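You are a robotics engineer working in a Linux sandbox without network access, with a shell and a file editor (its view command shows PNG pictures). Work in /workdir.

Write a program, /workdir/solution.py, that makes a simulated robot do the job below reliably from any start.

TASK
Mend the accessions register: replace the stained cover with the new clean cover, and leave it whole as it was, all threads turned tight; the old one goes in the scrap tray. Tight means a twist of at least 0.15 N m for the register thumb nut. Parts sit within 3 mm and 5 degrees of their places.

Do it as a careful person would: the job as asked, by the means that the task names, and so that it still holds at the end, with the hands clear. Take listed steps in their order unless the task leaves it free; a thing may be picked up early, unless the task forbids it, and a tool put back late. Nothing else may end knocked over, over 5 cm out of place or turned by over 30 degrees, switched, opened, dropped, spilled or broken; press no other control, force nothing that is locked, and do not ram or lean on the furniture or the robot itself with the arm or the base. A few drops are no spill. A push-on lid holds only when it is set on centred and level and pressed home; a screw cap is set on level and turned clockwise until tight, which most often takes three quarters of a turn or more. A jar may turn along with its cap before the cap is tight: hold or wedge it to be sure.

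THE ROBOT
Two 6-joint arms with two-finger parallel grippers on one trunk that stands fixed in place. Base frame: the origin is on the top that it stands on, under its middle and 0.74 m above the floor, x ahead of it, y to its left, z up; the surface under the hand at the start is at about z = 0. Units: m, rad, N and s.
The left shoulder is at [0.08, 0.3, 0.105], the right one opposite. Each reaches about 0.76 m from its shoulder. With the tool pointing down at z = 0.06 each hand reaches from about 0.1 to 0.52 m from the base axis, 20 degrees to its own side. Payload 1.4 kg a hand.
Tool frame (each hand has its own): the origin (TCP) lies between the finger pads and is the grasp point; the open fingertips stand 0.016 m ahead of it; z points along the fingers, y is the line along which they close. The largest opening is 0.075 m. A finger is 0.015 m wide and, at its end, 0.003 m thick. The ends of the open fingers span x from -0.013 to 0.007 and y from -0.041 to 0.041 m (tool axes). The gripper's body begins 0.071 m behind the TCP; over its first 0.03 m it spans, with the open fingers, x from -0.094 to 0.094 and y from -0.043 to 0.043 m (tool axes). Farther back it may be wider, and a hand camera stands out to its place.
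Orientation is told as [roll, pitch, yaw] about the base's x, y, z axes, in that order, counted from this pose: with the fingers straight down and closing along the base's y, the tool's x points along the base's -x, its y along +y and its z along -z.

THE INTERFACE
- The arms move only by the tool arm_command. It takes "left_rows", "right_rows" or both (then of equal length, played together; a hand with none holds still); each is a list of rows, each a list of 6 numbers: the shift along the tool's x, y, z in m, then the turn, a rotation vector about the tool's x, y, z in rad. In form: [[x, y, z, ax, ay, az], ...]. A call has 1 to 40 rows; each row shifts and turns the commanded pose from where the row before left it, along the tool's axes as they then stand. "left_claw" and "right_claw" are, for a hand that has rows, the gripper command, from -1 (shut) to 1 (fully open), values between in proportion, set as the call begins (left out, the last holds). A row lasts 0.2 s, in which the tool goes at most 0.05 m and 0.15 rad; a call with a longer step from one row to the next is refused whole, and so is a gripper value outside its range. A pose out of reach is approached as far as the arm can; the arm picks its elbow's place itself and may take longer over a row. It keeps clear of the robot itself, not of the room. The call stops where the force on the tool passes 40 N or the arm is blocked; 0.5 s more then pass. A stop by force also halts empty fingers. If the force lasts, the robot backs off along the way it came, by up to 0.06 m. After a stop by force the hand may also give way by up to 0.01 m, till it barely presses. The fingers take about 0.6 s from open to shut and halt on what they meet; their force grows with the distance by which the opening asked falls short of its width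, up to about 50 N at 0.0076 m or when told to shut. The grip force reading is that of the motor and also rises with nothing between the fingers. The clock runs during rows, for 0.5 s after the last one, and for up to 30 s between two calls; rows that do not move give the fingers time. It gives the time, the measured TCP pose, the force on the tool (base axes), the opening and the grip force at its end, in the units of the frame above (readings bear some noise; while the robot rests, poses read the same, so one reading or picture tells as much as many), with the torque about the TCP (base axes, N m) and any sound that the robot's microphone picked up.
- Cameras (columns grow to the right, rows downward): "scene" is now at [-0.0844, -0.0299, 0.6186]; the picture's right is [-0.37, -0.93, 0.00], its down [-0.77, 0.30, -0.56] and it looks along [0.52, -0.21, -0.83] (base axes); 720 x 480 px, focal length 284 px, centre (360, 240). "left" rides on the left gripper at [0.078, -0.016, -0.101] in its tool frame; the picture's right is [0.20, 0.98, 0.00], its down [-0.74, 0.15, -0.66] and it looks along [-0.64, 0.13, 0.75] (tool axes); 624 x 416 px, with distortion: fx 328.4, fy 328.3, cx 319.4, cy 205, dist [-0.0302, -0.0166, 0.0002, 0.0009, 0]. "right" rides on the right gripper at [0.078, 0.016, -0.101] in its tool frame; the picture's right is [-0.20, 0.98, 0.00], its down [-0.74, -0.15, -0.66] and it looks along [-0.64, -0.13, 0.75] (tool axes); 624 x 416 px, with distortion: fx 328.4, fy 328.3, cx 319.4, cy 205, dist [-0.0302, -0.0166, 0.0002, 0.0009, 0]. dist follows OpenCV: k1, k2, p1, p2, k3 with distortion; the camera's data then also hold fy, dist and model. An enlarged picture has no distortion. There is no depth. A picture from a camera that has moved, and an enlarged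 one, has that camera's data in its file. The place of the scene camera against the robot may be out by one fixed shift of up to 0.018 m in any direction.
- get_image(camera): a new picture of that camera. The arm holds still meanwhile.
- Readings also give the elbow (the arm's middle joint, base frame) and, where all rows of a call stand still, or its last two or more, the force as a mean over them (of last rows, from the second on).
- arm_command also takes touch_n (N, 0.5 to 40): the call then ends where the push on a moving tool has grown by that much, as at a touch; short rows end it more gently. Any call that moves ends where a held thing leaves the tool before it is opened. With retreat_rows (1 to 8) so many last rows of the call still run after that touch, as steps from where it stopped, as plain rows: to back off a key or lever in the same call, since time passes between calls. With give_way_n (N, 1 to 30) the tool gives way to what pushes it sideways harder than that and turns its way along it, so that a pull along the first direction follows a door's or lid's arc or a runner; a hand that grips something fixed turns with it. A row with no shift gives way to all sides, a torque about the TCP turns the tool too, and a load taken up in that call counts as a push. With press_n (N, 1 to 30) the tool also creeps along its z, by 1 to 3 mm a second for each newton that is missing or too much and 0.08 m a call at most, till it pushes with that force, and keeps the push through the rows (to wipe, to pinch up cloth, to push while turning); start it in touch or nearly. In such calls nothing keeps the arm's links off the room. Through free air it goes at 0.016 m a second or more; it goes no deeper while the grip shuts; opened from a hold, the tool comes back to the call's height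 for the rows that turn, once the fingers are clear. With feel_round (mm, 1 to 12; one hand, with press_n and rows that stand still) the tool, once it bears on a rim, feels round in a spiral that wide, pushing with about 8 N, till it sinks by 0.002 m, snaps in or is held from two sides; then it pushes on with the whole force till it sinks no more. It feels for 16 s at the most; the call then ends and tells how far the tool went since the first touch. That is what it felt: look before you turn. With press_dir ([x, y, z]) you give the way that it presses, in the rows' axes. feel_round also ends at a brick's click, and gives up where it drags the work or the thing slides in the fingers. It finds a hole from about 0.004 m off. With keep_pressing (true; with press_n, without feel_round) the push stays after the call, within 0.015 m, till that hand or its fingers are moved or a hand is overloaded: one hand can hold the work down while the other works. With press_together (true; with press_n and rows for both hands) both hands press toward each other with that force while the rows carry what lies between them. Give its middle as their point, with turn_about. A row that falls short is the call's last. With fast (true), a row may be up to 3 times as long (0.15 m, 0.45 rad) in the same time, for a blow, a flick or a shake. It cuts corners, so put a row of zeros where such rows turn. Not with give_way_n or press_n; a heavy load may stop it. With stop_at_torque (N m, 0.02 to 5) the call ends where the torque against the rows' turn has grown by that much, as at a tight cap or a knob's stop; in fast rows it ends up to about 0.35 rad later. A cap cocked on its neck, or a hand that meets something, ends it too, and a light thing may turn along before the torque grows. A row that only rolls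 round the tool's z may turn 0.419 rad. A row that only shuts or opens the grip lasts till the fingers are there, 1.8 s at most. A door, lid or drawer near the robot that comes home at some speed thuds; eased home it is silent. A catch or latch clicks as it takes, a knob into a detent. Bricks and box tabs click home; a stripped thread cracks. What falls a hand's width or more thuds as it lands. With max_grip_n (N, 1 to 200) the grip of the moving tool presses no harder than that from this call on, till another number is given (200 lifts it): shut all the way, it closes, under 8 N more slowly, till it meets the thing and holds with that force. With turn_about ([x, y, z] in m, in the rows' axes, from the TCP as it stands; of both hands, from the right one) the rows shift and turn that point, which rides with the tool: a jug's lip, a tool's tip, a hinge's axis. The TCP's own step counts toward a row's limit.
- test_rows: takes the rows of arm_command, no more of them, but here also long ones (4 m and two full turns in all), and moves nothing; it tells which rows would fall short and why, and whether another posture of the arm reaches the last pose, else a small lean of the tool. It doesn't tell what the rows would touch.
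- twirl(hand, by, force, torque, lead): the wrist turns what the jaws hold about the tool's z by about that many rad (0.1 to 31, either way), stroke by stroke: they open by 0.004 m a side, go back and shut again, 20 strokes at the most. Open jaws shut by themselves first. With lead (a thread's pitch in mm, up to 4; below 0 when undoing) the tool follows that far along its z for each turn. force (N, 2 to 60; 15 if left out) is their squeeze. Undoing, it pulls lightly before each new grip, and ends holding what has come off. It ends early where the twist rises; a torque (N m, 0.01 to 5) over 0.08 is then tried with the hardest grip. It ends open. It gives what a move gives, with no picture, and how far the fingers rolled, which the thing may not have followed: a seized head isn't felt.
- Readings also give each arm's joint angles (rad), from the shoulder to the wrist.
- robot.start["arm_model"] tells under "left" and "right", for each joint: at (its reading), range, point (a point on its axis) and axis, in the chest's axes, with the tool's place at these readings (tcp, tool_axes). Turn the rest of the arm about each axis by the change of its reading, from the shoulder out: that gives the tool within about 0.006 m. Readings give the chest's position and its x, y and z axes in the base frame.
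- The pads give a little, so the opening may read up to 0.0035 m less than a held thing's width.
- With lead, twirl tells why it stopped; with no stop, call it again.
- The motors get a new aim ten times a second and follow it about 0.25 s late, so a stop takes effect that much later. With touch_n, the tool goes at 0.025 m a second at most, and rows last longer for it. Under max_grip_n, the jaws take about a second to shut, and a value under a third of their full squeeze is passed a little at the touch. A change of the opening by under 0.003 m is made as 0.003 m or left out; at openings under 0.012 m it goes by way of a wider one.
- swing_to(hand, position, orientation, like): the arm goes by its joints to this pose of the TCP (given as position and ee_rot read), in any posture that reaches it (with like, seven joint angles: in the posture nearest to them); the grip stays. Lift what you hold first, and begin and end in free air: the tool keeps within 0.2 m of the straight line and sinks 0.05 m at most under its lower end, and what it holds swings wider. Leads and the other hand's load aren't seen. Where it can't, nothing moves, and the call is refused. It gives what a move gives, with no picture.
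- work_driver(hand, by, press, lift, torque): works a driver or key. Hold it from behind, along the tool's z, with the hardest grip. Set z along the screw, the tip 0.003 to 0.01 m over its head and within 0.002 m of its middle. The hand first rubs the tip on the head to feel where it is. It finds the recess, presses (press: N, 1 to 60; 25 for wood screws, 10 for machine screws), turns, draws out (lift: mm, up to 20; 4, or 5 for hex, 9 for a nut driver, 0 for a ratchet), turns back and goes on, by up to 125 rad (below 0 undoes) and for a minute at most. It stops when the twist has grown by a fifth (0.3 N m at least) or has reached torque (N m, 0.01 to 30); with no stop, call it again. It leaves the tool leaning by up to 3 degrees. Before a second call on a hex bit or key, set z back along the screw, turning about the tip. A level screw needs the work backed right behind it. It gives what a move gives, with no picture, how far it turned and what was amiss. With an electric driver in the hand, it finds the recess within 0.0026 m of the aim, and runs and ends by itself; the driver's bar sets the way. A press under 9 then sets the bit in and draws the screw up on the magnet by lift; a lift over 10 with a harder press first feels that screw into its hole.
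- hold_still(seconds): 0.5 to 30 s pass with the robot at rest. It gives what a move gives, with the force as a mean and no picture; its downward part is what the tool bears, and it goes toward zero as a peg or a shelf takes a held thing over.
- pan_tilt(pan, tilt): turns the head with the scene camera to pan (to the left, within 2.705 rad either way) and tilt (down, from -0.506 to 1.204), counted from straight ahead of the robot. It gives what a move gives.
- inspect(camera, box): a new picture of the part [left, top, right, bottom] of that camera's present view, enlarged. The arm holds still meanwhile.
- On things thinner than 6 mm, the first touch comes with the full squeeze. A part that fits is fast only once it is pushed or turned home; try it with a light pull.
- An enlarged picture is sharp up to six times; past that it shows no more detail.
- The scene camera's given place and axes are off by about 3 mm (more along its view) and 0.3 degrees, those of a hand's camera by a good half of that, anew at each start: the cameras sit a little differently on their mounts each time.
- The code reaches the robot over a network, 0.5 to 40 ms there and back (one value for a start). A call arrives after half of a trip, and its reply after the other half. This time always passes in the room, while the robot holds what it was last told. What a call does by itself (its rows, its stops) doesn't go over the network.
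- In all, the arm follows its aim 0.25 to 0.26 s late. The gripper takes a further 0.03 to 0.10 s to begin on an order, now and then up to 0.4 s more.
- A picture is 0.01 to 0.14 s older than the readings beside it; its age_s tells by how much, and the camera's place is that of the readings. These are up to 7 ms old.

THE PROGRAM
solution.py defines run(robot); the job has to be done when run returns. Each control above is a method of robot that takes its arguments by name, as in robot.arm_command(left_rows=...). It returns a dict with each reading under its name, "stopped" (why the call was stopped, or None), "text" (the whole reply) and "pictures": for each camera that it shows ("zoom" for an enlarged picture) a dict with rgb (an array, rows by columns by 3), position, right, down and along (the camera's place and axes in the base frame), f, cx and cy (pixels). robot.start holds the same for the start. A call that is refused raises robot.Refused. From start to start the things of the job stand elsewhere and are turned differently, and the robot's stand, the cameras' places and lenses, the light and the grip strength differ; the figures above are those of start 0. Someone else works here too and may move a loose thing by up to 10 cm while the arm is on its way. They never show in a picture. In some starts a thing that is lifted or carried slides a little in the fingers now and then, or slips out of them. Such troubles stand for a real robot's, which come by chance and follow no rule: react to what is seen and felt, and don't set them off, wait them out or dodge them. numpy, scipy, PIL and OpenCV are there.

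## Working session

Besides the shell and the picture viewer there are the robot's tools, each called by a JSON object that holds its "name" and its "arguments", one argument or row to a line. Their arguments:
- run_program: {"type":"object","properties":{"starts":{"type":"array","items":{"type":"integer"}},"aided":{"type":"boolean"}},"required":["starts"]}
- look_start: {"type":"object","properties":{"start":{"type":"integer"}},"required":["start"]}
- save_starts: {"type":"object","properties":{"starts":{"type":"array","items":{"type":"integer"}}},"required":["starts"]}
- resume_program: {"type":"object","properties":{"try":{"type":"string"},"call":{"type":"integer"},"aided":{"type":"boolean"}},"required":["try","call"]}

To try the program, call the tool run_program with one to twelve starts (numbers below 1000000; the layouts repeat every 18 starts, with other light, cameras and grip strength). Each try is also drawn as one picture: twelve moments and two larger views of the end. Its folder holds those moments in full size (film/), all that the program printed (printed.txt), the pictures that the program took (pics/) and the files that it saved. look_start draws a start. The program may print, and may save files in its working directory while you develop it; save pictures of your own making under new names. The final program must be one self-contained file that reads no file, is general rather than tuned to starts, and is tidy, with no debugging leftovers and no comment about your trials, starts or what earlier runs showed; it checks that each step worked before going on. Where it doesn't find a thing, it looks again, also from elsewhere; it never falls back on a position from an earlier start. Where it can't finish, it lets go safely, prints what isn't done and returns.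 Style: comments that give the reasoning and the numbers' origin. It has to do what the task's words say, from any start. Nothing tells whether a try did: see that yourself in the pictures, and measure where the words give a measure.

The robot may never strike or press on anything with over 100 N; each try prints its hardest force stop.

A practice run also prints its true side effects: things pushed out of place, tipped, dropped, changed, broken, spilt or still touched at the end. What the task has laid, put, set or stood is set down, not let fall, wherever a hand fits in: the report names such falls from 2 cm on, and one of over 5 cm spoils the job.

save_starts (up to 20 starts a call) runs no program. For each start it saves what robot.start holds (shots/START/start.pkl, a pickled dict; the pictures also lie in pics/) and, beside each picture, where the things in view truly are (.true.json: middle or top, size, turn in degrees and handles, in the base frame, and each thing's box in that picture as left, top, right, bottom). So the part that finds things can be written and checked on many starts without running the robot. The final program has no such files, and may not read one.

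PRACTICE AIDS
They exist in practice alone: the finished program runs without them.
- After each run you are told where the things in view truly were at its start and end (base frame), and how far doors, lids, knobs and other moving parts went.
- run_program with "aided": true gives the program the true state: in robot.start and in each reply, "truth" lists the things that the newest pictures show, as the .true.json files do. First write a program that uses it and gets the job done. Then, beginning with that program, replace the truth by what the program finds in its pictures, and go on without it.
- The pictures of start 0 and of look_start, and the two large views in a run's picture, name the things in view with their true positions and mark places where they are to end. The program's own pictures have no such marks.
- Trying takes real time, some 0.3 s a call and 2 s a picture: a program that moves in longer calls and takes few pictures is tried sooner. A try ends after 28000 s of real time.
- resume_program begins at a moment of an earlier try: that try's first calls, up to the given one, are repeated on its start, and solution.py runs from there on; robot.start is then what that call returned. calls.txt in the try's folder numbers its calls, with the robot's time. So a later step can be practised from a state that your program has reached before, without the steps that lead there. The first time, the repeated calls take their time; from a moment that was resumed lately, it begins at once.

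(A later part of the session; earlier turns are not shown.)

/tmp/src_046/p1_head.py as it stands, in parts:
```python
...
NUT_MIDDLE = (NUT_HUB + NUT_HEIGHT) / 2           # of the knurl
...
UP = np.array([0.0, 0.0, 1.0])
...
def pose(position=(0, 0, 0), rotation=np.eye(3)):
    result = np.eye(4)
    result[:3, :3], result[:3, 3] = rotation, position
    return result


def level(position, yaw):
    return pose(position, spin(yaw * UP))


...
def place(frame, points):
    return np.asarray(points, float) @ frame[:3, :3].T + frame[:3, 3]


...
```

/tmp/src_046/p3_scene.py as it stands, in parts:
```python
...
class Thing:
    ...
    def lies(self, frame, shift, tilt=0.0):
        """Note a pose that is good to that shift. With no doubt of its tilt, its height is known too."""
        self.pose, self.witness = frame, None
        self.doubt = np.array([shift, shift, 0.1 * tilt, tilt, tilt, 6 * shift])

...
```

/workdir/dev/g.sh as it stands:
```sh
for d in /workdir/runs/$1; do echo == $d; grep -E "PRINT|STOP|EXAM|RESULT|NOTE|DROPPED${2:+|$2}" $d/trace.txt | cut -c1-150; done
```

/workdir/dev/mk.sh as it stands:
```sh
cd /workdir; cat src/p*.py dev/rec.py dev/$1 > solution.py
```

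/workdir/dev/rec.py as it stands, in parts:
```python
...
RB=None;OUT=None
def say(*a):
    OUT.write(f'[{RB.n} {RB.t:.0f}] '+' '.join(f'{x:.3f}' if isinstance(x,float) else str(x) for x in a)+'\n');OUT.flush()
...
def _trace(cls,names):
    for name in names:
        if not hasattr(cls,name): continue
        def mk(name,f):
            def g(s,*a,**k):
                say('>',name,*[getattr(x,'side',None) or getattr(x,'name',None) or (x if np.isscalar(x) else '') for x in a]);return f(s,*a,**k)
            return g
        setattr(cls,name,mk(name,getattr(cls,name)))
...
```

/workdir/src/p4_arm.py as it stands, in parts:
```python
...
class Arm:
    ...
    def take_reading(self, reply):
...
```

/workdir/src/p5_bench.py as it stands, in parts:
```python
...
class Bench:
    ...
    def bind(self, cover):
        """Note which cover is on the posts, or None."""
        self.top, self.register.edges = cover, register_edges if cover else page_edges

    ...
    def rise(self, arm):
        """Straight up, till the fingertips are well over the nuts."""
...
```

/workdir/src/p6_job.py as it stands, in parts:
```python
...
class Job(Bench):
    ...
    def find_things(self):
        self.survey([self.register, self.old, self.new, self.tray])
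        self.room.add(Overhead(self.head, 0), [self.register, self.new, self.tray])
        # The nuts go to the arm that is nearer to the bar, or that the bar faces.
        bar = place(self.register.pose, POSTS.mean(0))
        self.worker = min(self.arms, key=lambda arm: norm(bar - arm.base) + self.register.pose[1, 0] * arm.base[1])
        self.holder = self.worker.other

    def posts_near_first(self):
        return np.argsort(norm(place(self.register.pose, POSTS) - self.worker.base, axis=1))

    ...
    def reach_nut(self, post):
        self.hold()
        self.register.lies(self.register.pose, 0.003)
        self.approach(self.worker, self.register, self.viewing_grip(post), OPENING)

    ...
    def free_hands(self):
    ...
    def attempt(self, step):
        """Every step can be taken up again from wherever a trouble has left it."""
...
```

```bash
cd /workdir && grep -n -E "pan_tilt" runs/047_start212/calls.txt; sed -n 255,345p runs/047_start212/calls.txt | awk '{printf "%s:%s ", $1, substr($4,1,5)}'; echo; ls shots | head -50; cat src/p4*.py | sed -n 95,407p
```

```text
3:3 11.2 s pan_tilt
139:139 342.1 s pan_tilt
163:163 387.4 s pan_tilt
328:328 745.3 s pan_tilt
332:332 750.8 s pan_tilt
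255:get_i 256:arm_c 257:get_i 258:arm_c 259:get_i 260:arm_c 261:arm_c 262:arm_c 263:get_i 264:arm_c 265:get_i 266:arm_c 267:arm_c 268:arm_c 269:get_i 270:arm_c 271:arm_c 272:arm_c 273:get_i 274:arm_c 275:arm_c 276:arm_c 277:get_i 278:arm_c 279:arm_c 280:arm_c 281:get_i 282:arm_c 283:arm_c 284:arm_c 285:get_i 286:arm_c 287:arm_c 288:arm_c 289:arm_c 290:get_i 291:arm_c 292:arm_c 293:arm_c 294:get_i 295:arm_c 296:arm_c 297:arm_c 298:get_i 299:arm_c 300:arm_c 301:arm_c 302:arm_c 303:get_i 304:arm_c 305:arm_c 306:arm_c 307:arm_c 308:arm_c 309:arm_c 310:arm_c 311:arm_c 312:get_i 313:arm_c 314:arm_c 315:arm_c 316:arm_c 317:arm_c 318:arm_c 319:arm_c 320:inspe 321:arm_c 322:inspe 323:arm_c 324:arm_c 325:arm_c 326:arm_c 327:arm_c 328:pan_t 329:get_i 330:inspe 331:inspe 332:pan_t 333:get_i 334:arm_c 335:arm_c 336:inspe 337:arm_c 338:arm_c 339:inspe 340:arm_c 341:arm_c 342:arm_c 343:arm_c 344:arm_c 345:arm_c 
0
1
10
11
12
13
14
15
16
17
18
19
2
20
21
22
23
24
25
26
27
28
29
3
30
31
32
33
34
35
4
41
45
46
5
50
59
6
7
77
8
9
    PLAY_SIZE = 0.003        # rad; the scatter of camera poses at equal readings
    # The sizes of the errors are those of the robot's description.
    FIRST_DOUBT = np.diag(np.repeat([0.015, 0.035, PLAY_SIZE, 0.012, 0.002, 0], [3, 3, 6, 2, 1, 6]) ** 2)
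    MARGIN = 0.04            # rad kept from a joint's stop, for the lead that friction needs

    def __init__(self, robot, side):
        self.robot, self.side = robot, side
        self.chain = Chain(robot.start['arm_model'][side], np.array(robot.start['chest position']))
        self.error, self.doubt = np.zeros(21), self.FIRST_DOUBT
        self.other = self.target = None
        self.load = self.held = None      # the thing in the jaws, and its pose in the camera's frame
        self.angles = self.chain.home
        self.take_reading(robot.start)
        self.aim = self.angles.copy()     # the joints' command: rows only shift it, so it must be tracked
        self.drag = np.ones(6)            # this arm's friction, as a share of the usual
        self.lens = View(robot.start['pictures'][side])
        self.mount = self.find_mount()

    def find_mount(self):
        """The camera's pose in the tool's frame. It is up to 4 mm from where it is said to be; the fingers show how."""
        given, doubt = inv(self.lens.pose) @ self.read_pose, np.diag(np.repeat([0.002, 0.003], 3) ** 2)
        fit = Fit(self.lens, lambda eye: finger_edges(eye, self.width), given, doubt, tries=8)
        return inv(fit.pose if fit.matched > 70 else given)       # half of the outline

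    def take_reading(self, reply):
        self.reply = reply
        rotation = Rotation.from_euler('xyz', self.reading('ee_rot')).as_matrix() @ FINGERS_DOWN
        self.read_pose = pose(self.reading('position'), rotation)
        # The pose is told with more digits than the angles.
        angles = self.chain.inverse(self.read_pose[None], self.reading('joint angles')[JOINTS])[0][0]
        moved, self.angles = abs(angles - self.angles), angles
        keep = np.ones_like(self.error)
        keep[self.PLAY] = np.exp(-moved / 0.1 - min(moved.sum() / 0.1, 0.2))
        self.error *= keep
        self.doubt = self.doubt * np.outer(keep, keep) + np.diag((1 - keep ** 2) * self.PLAY_SIZE ** 2)
        self.doubt[self.OFFSET, self.OFFSET] += np.diag(0.001 ** 2 * moved)    # sag varies with posture

    def reading(self, name):
        return np.array(self.reply[f'{self.side}_{name}'])

    @property
    def width(self):
        return float(self.reading('width'))

    @property
    def pressing(self):
        """In free air the upward force reads at most 5 N."""
        return self.reading('wrist_force')[2] > 7

    def tool_at(self, angles, error=None):
        error = self.error if error is None else error
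        tools = self.chain.forward(angles + error[..., self.OFFSET] + error[..., self.PLAY])[0]
        tools[:, :3, 3] += error[..., self.SHIFT]
        return tools

    @property
    def tool(self):
        return self.tool_at(self.angles)[0]

    @property
    def base(self):
        return self.chain.base + self.error[self.SHIFT]

    def balls(self, angles):
        """Centres and radii of balls that fill the arm, sized from pictures of it, where its motors think it is."""
        tools, joints, axes = self.chain.forward(angles)
        base, shoulder, elbow, wrist, knuckle, _ = joints.swapaxes(0, 1)
        knee = elbow + 0.2 * np.cross(wrist - elbow, axes[:, 2])        # the forearm is cranked
        links = [(base * [1, 1, 0.3], base, 2, 0.055), (shoulder, elbow, 7, 0.045), (elbow, knee, 2, 0.055),
                 (knee, wrist, 7, 0.042), (wrist, knuckle, 2, 0.045)]
        hand = HAND_BALLS * [1, 1 if self.side == 'left' else -1, 1, 1]
        centres = [np.linspace(start, end, count, axis=1) for start, end, count, _ in links]
        centres.append(place_in_each(tools, hand[:, :3]))
        radii = np.repeat([link[3] for link in links], [link[2] for link in links])
        return np.concatenate(centres, 1), np.r_[radii, hand[:, 3]]

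    def body(self, angles=None):
        """The same where it truly is."""
        centres, radii = self.balls((self.angles if angles is None else angles) + self.error[self.OFFSET])
        return centres + self.error[self.SHIFT], radii

    def own_room(self, angles):
        """How far the hand is from its base, its upper arm, the foot plates and the head's pole.

        Below zero the robot won't go on; it judges that by its readings.
        """
        centres, radii = self.balls(angles)
        apart = norm(centres[:, HAND, None] - centres[:, None, :9], axis=3) - radii[HAND, None] - radii[:9]
        pole = norm(centres[:, :, None] - POLE, axis=3) - radii[:, None] - POLE_RADIUS
        ends = centres[:, [-5, -2, -1]]          # the camera and the fingertips
        ends[..., 1] = abs(ends[..., 1])
        ends -= abs(self.chain.base)
        plate = np.hypot(np.maximum(outside(ends, *FOOT_PLATE), 0), np.maximum(ends[..., 2] - 0.02, 0))
        plate -= (0.065, 0.03, 0.03)
        return np.min([apart.min((1, 2)), pole.min((1, 2)), plate.min(1)], axis=0)

    def solve(self, goals, margin=MARGIN):
        """The readings at which the tool truly has these poses, and which of them can be had."""
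        angles, reached = self.chain.inverse(pose(-self.error[self.SHIFT]) @ np.asarray(goals))
        angles -= self.error[self.OFFSET] + self.error[self.PLAY]
        return angles, reached & (self.chain.spare(angles) > margin)

    def solve_leaning(self, goals, most):
        """As solve, but the tool may lean outward about its TCP: that lengthens the reach."""
        goals = np.array(goals)
        angles, reached = self.solve(goals)
        for lean in np.arange(0.02, most + 1e-6, 0.02):
            short = np.flatnonzero(~reached)
            if not len(short):
                break
            axes = np.cross(goals[short, :3, 3] - self.base, UP)
            leaning = goals[short]
            leaning[:, :3, :3] = spin(lean * axes / norm(axes, axis=1)[:, None]) @ leaning[:, :3, :3]
            angles[short], reached[short] = self.solve(leaning)
        return angles, reached

    # ---- moving

    def send(self, aims, opening=None, wait=0, **options):
        """Command these joint angles row by row, after so many rows of waiting for the jaws."""
        aims = np.clip(aims, self.chain.low + 0.005, self.chain.high - 0.005)
        poses = self.chain.forward(np.vstack([self.aim, aims]))[0]
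        longest = np.array([0.049, 0.147]) * (3 if options.get('fast') else 1)
        rows = [STILL] * wait
        for start, end in zip(poses, poses[1:]):
            twist = gap(start, end)
            count = int(max(norm(twist[:3]) / longest[0], norm(twist[3:]) / longest[1])) + 1
            for part in range(count):
                axes = nudged(start, twist * part / count)[:3, :3]
                rows.append(np.r_[twist[:3] @ axes, twist[3:] @ axes] / count)
        # Two rows at rest let the arm arrive, and give the force as a mean.
        rows = np.array(rows + [STILL] * 2).tolist()
        if opening is not None:
            options[self.side + '_claw'] = 2 * opening / FULL_OPENING - 1
        for first in range(0, len(rows), 40):
            reply = self.robot.arm_command(**{self.side + '_rows': rows[first:first + 40]}, **options)
            # A stop sets both arms' commands to where they are. A row that falls short does so for one.
            halted = [self, self.other] if reply['stopped'] else [self] if 'out of reach' in reply['text'] else []
            if halted:
                reply = self.robot.hold_still(seconds=0.5)
            for arm in (self, self.other):
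                arm.take_reading(reply)
                arm.aim = arm.angles.copy() if arm in halted else arm.aim
            if halted:
                return False
        self.aim = aims[-1]
        return True

    def friction(self, angles):
        """The shoulder's friction grows with its load, and so with the reach."""
        reach = norm((self.tool_at(angles)[0, :3, 3] - self.base)[:2])
        return FRICTION * self.drag * [1, reach / 0.37, 1, 1, 1, 1]

    def follow(self, path, touching=False, **options):
        """Go through these angles, each joint's command running ahead by its friction.

        A joint that is not to move keeps its command, so friction holds it exactly in place.
        """
        friction, lead, aims = self.friction(path[-1]), self.aim - self.angles, []
        for before, after in zip([self.angles, *path], path):
            # Two milliradians of travel swing the lead all the way over.
            share = np.minimum(abs(after - before) / 0.002, 1)
            lead = lead + share * (np.sign(after - before) * friction - lead)
            if not aims and not options.get('fast'):
                aims.append(before + lead)
            aims.append(after + lead)
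        if not self.send(np.array(aims), **options):
            return False
        if not (touching or self.pressing or options.get('fast')):
            # A joint that slid freely to the end trails by just its friction. So its miss tells
            # how wrong the friction and the tracked command are; less surely after a long swing.
            way = np.sign(lead) * (abs(lead) > 0.99 * friction)
            overshoot = way * (self.angles - path[-1]) * (0.8 if len(path) < 10 else 0.3)
            self.drag = np.clip(self.drag - 0.2 * np.clip(overshoot / FRICTION, -0.4, 0.4), 0.6, 1.5)
            self.aim = self.aim + way * (overshoot + self.friction(path[-1]) - friction)
        return True

    def line(self, goal, step=0.03, lean=0.1, **options):
        """Go straight to a pose, about that far in each row."""
        start = self.tool
        twist = gap(start, goal)
        count = int(1.3 * max(norm(twist[:3]) / step, norm(twist[3:]) / 0.11)) + 1
        path, reached = self.solve_leaning([nudged(start, twist * share) for share in eased(count)], lean)
        if not reached[-1] or abs(np.diff(np.vstack([self.angles, path[reached]]), axis=0)).max() > 1:
            raise Trouble(f'the {self.side} hand cannot reach')
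        return self.follow(path[reached], **options)

    def settle(self, goal, within=0.002):
        """Go straight to a pose, and again while the TCP is farther than that from it; less fussy each time."""
        for slack in (1, 1, 1, 2, 3):
            miss = gap(self.tool, goal)
            if norm(miss[:3]) < slack * within and abs(miss[5]) < slack * 0.03:
                return
            self.line(goal, step=0.015, lean=0.3)
            if self.pressing:
                return

    def dip_steps(self, goal, point):
        """The turns of shoulder and wrist that take a point of the load to its place at that pose."""
        here = self.load_pose @ pose(point)
        angles = self.angles + self.error[self.OFFSET]
        slopes = np.vstack([self.chain.jacobian(angles, here[:3, 3] - self.error[self.SHIFT]),
                            self.chain.forward(angles)[2][0, :, 2]])
        steps, joints = np.zeros(6), [SHOULDER, WRIST_PITCH, WRIST_YAW, WRIST_ROLL]
        steps[joints] = np.linalg.solve(slopes[:, joints], gap(here, goal @ pose(point))[[0, 1, 2, 5]])
        return steps

    def take_aim(self, goal, point):
        """Inch the wrist till a dip of the shoulder alone will do. True if it was so already.

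        Friction makes the big joints miss by millimetres, but a step of 0.002 rad in the wrist
        is only 0.4 mm at the fingers.
        """
        for attempt in range(6):
            steps = self.dip_steps(goal, point)
            way = np.sign(steps) * (abs(steps) > [1, 1, 1, 0.002, 0.002, 0.006])
            if not way.any():
                return attempt == 0
            # A joint that already pulls that way follows one to one; another is turned round gently.
            lead = np.maximum(way * (self.aim - self.angles), 0.8 * self.friction(self.angles))
            self.send(np.where(way, self.angles + steps + way * lead, self.aim)[None])
        return False

    def dip(self, goal, point, depth):
        """Turn the shoulder alone till the load just bears on that pose, and jiggle it on by that depth."""
        start, shoulder = self.angles, np.arange(6) == SHOULDER
        touch = start + shoulder * self.dip_steps(raised(goal, -0.0015), point)
        end = start + shoulder * self.dip_steps(raised(goal, -depth), point)
        self.follow(start + eased(6)[:, None] * (touch - start), touching=True)
        self.follow(np.linspace(touch, end, len(JIGGLE)) + JIGGLE, touching=True)

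    def jiggle(self, goal):
        """Work the load down to a pose. Under a light push it slips off whatever edge it has caught on."""
        end, reached = self.solve_leaning([goal], 0.1)
        if not reached[0]:
            raise Trouble(f'the {self.side} hand cannot reach')
        self.follow(np.linspace(self.angles, end[0], len(JIGGLE)) + JIGGLE, touching=True)

    def turn_load(self, angle):
        """Turn the command about the load's own axis, so that whatever push there is stays as it is."""
        load = self.chain.forward(self.aim)[0][0] @ inv(self.grip)
        poses = np.array([load @ level(0 * UP, share * angle) @ self.grip for share in eased(4)])
        self.send(self.chain.inverse(poses, self.aim)[0])

    def relax(self):
        """Stop pushing: bring the command back to where the arm is."""
        self.send(self.aim + eased(4)[:, None] * (self.angles - self.aim))

    def jaws(self, opening, force=None):
        options = {} if force is None else {'max_grip_n': force}
        self.send(self.aim[None], opening=opening, **options)

    # ---- looking

    def picture(self, around=None):
        """A picture from the hand's camera, or an enlarged one about a point of the base frame."""
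        if around is None:
            view = self.lens = View(self.robot.get_image(camera=self.side)['pictures'][self.side])
        else:
            box = self.lens.box(place(inv(self.camera()), around), 240)
            view = View(self.robot.inspect(camera=self.side, box=box)['pictures']['zoom'])
        for part in hand_outline(self.width):
            view.hide(place(inv(self.mount), part))
        return view

    def camera(self, error=None):
        return self.tool_at(self.angles, error)[0] @ self.mount

    @property
    def grip(self):
        """The tool's pose in the frame of its load."""
        return inv(self.mount @ self.held)

    @property
    def load_pose(self):
        return self.camera() @ self.held

    def measure(self, thing, view, tries=1):
        """Fit a thing that lies still. That corrects both its pose and the arm's errors."""
        error, doubt = self.error.copy(), self.doubt.copy()
        if self.target is not thing or thing.witness is not self:
            doubt[self.TARGET], doubt[:, self.TARGET] = 0, 0
        doubt[self.TARGET, self.TARGET] += np.diag(thing.doubt ** 2)

        def sighted(state):
            return inv(self.camera(state)) @ nudged(thing.pose, state[self.TARGET])

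        guess = sighted(error)
        slope = np.array([gap(guess, sighted(error + 1e-5 * unit)) / 1e-5 for unit in np.eye(len(error))]).T
        spread = slope @ doubt @ slope.T
        fit = Fit(view, thing.edges, guess, spread, tries)
        if not fit.convincing:
            return False
        gain = doubt @ slope.T @ inv(spread)
        for _ in range(3):            # repeated, because errors of degrees are not quite linear
            error = error + gain @ gap(sighted(error), fit.pose)
        thing.lies(nudged(thing.pose, error[self.TARGET]), 0.0004)
        thing.witness, self.target, error[self.TARGET] = self, thing, 0
        self.error, self.doubt = error, doubt - gain @ (spread - fit.doubt) @ gain.T
        return True


def hand_outline(width):
    """Convex parts of the hand in the tool's frame, a little large, as its camera sees them."""
    parts = [box_corners((-0.094, 0.02), (-0.05, 0.05), (-0.10, -0.071))]
    for side in (-1, 1):
        inner = side * (width / 2 - 0.001)
        tip = box_corners((-0.011, 0.007), (inner, inner + side * 0.006), (FINGERTIP + 0.001,))
        root = box_corners((-0.03, 0.015), (inner, inner + side * 0.032), (-0.07,))
        parts.append(np.vstack([tip, root]))
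    return parts
```

{"name": "save_starts", "arguments": {
  "starts": [212]
}}

```text
shots/212: start.pkl, pics/000_scene.true.json, pics/000_right.true.json, pics/000_left.true.json
```

```bash
cd /workdir && cat > dev/e18.py <<'EOF'
def nuts_true():
    for e in RB.log[::-1]:
        if e['r'].get('truth'): return [(np.round(np.array(t['centre'])*1e3).astype(int).tolist(),t['tilt']) for t in e['r']['truth'] if 'nut' in t['name'] and 'centre' in t]
_ex=Job.examine
def _ex2(s,nut):
    m=place(nut.pose,NUT_MIDDLE*UP)
    try: _ex(s,nut)
    finally: say('EXAM from',(m*1e3).round(),'to',(place(nut.pose,NUT_MIDDLE*UP)*1e3).round(1),'tilt',round(np.degrees(np.arccos(nut.pose[2,2]))),'true',nuts_true())
Job.examine=_ex2
_trace(Job,['make_room'])
def go():
    first=pickle.load(open('/workdir/shots/212/start.pkl','rb'))
    r=RB.arm_command(left_rows=[[0,0,-.004,0,0,0]]*5,touch_n=.5);r=RB.hold_still(seconds=.5)
    RB.start=first;j=Job(RB)
    for a in j.arms: a.take_reading(r);a.aim=a.angles.copy()
    j.bind(j.new);j.find_things()
    near=j.posts_near_first()[0];j.turns_out[near]=None;j.nuts[near].lies(level((.16,.114,0),0),.003);j.nuts[near].witness=j.worker
    j.reach_nut(1-near);j.rise(j.worker)
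    for n in 'put_nuts_on tighten_in_turn check_all'.split():
        say('=====',n)
        if not j.attempt(getattr(j,n)): j.free_hands();raise Exception('gave up')
EOF
bash dev/mk.sh e18.py
```

```text
(no output)
```

{"name": "resume_program", "arguments": {
  "try": "047_start212",
  "call": 329,
  "aided": true
}}

```text
start 212: the program ran to its end; ended at 1193 s after 199 calls; force stops 0; side effects: none; picture: runs/053_start212/film.png
truly, at the start (base frame, m): accessions register middle [0.294, 0.078, 0.023], turned -82.0 degrees; clean cover middle [0.27, 0.35, 0.007], turned 85.0 degrees; register thumb nut middle [0.24, 0.162, 0.042], turned -82.0 degrees; register thumb nut middle [0.323, 0.173, 0.042], turned -82.0 degrees; stained cover middle [0.294, 0.078, 0.029], turned -82.0 degrees; scrap tray top [0.29, -0.23, 0.004], turned -90.0 degrees; scrap tray middle [0.29, -0.23, 0.012], turned -90.0 degrees; register leaflet middle [0.554, 0.155, 0.133], turned -88.0 degrees
truly, at the end (base frame, m): accessions register middle [0.293, 0.076, 0.023], turned -84.0 degrees; clean cover middle [0.29, 0.076, 0.029], turned -85.0 degrees; register thumb nut middle [0.241, 0.162, 0.042], turned 54.0 degrees; register thumb nut middle [0.325, 0.171, 0.042], turned -119.0 degrees; stained cover middle [0.282, -0.237, 0.011], turned -91.0 degrees; scrap tray top [0.29, -0.23, 0.004], turned -90.0 degrees; scrap tray middle [0.29, -0.23, 0.012], turned -90.0 degrees; register leaflet middle [0.554, 0.155, 0.133], turned -88.0 degrees
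Trouble: the thumb nut is not where it was
Trouble: the way is blocked
```

```bash
cd /workdir && bash dev/g.sh 053_start212 'make_room|=====|turn_over|stand_up|TIGHT'; python dev/off.py 2>&1 | tail -3; cat dev/off.py | head -30
```

```text
== /workdir/runs/053_start212
[1 746] STOP stopped in row 2 (left hand): the force on the tool changed by as much as was asked; the commanded pose now li
[22 794] ===== put_nuts_on
[25 799] PRINT Trouble: the thumb nut is not where it was
[33 816] > stand_up thumb nut
[41 838] EXAM from [ 58. 114.   8.] to [ 50.5 103.7  10.3] tilt 1 true [([51, 104, 7], 0), ([324, 172, 42], 0)]
[41 838] > turn_over thumb nut
[49 866] > make_room left 
[51 868] PRINT Trouble: the way is blocked
[53 872] STOP stopped in row 12 (left hand): the force on the tool changed by as much as was asked; the commanded pose now l
[63 888] > stand_up thumb nut
[71 908] EXAM from [111. 134.   8.] to [107.2 129.9   9.6] tilt 1 true [([107, 127, 7], 0), ([324, 172, 42], 0)]
[165 1133]   TIGHTENED 0 0.261 -> -0.256 0.390
[167 1136] ===== tighten_in_turn
[178 1154]   TIGHTENED 1 0.000 -> -0.079 0.390
[189 1173]   TIGHTENED 0 0.000 -> -0.039 0.400
[191 1176] ===== check_all
exec(open('/workdir/dev/lib.py').read())
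def V(f):
    d=json.load(open(f[:-4]+'.json'));d['rgb']=cv2.imread(f)[...,::-1];return View(d)
def meas(scene,zoom,stained):
    h,z=V(scene),V(zoom);g,_=Overhead(h,.026).find_cover(stained)
    f=fit_in_base(z,untouched_edges,raised(g,PAGES_TOP),np.diag(np.array([.01,.01,.012,.004,.004,.06])**2),45)
    f=fit_in_base(z,register_edges,f.pose,np.diag(np.array([.002,.002,.002,.0005,.0005,.02])**2),5)
    P=f.pose;eye=place(inv(P),z.pose[:3,3]);s=np.sign(eye[1]);C=inv(z.pose)@P
    E=line((-.1,s*HALF_WIDTH,-PAGES_TOP),(.1,s*HALF_WIDTH,-PAGES_TOP),(0,s,0),BOARD_EDGE,.002)
    found,across,seen,sharp=find_edges(z,C,E,14);u=z.pixels(place(C,E[:,:3]));k=((z.pixels(place(C,E[:,:3]+[0,.001,0]))-u)*across).sum(1)
    d=((found-u)*across).sum(1)/k;w=sharp*1.
    for _ in range(8): p=np.polyfit(E[:,0]*1e3,d,1,w=w);w=sharp/(1+((np.polyval(p,E[:,0]*1e3)-d)/.3)**2)
    return np.array([-p[1],-np.degrees(p[0])]),P,h
if __name__=='__main__':
  for r in sys.argv[1:]:
    Z=sorted(glob.glob(r+'/pics/*zoom.png'));S=sorted(glob.glob(r+'/pics/*scene.png'))
    a,P,h=meas(S[1],Z[0],True);b,_,_=meas(S[-1],[z for z in Z if z>S[-1]][0],False)
    h.pose[2,3]+=PAGES_TOP-P[2,3];t=[]
    for k in (.6,.85,1): o=Overhead(h,TRAY_RIM*k);t.append(((o.match(o.tray_pattern(),np.pi)[0][:2,3]-P[:2,3])*1e3).round())
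    print(r[-12:],'start',a.round(2),'end',b.round(2),'diff',(b-a).round(2),'tray-reg',*t,flush=True)
```

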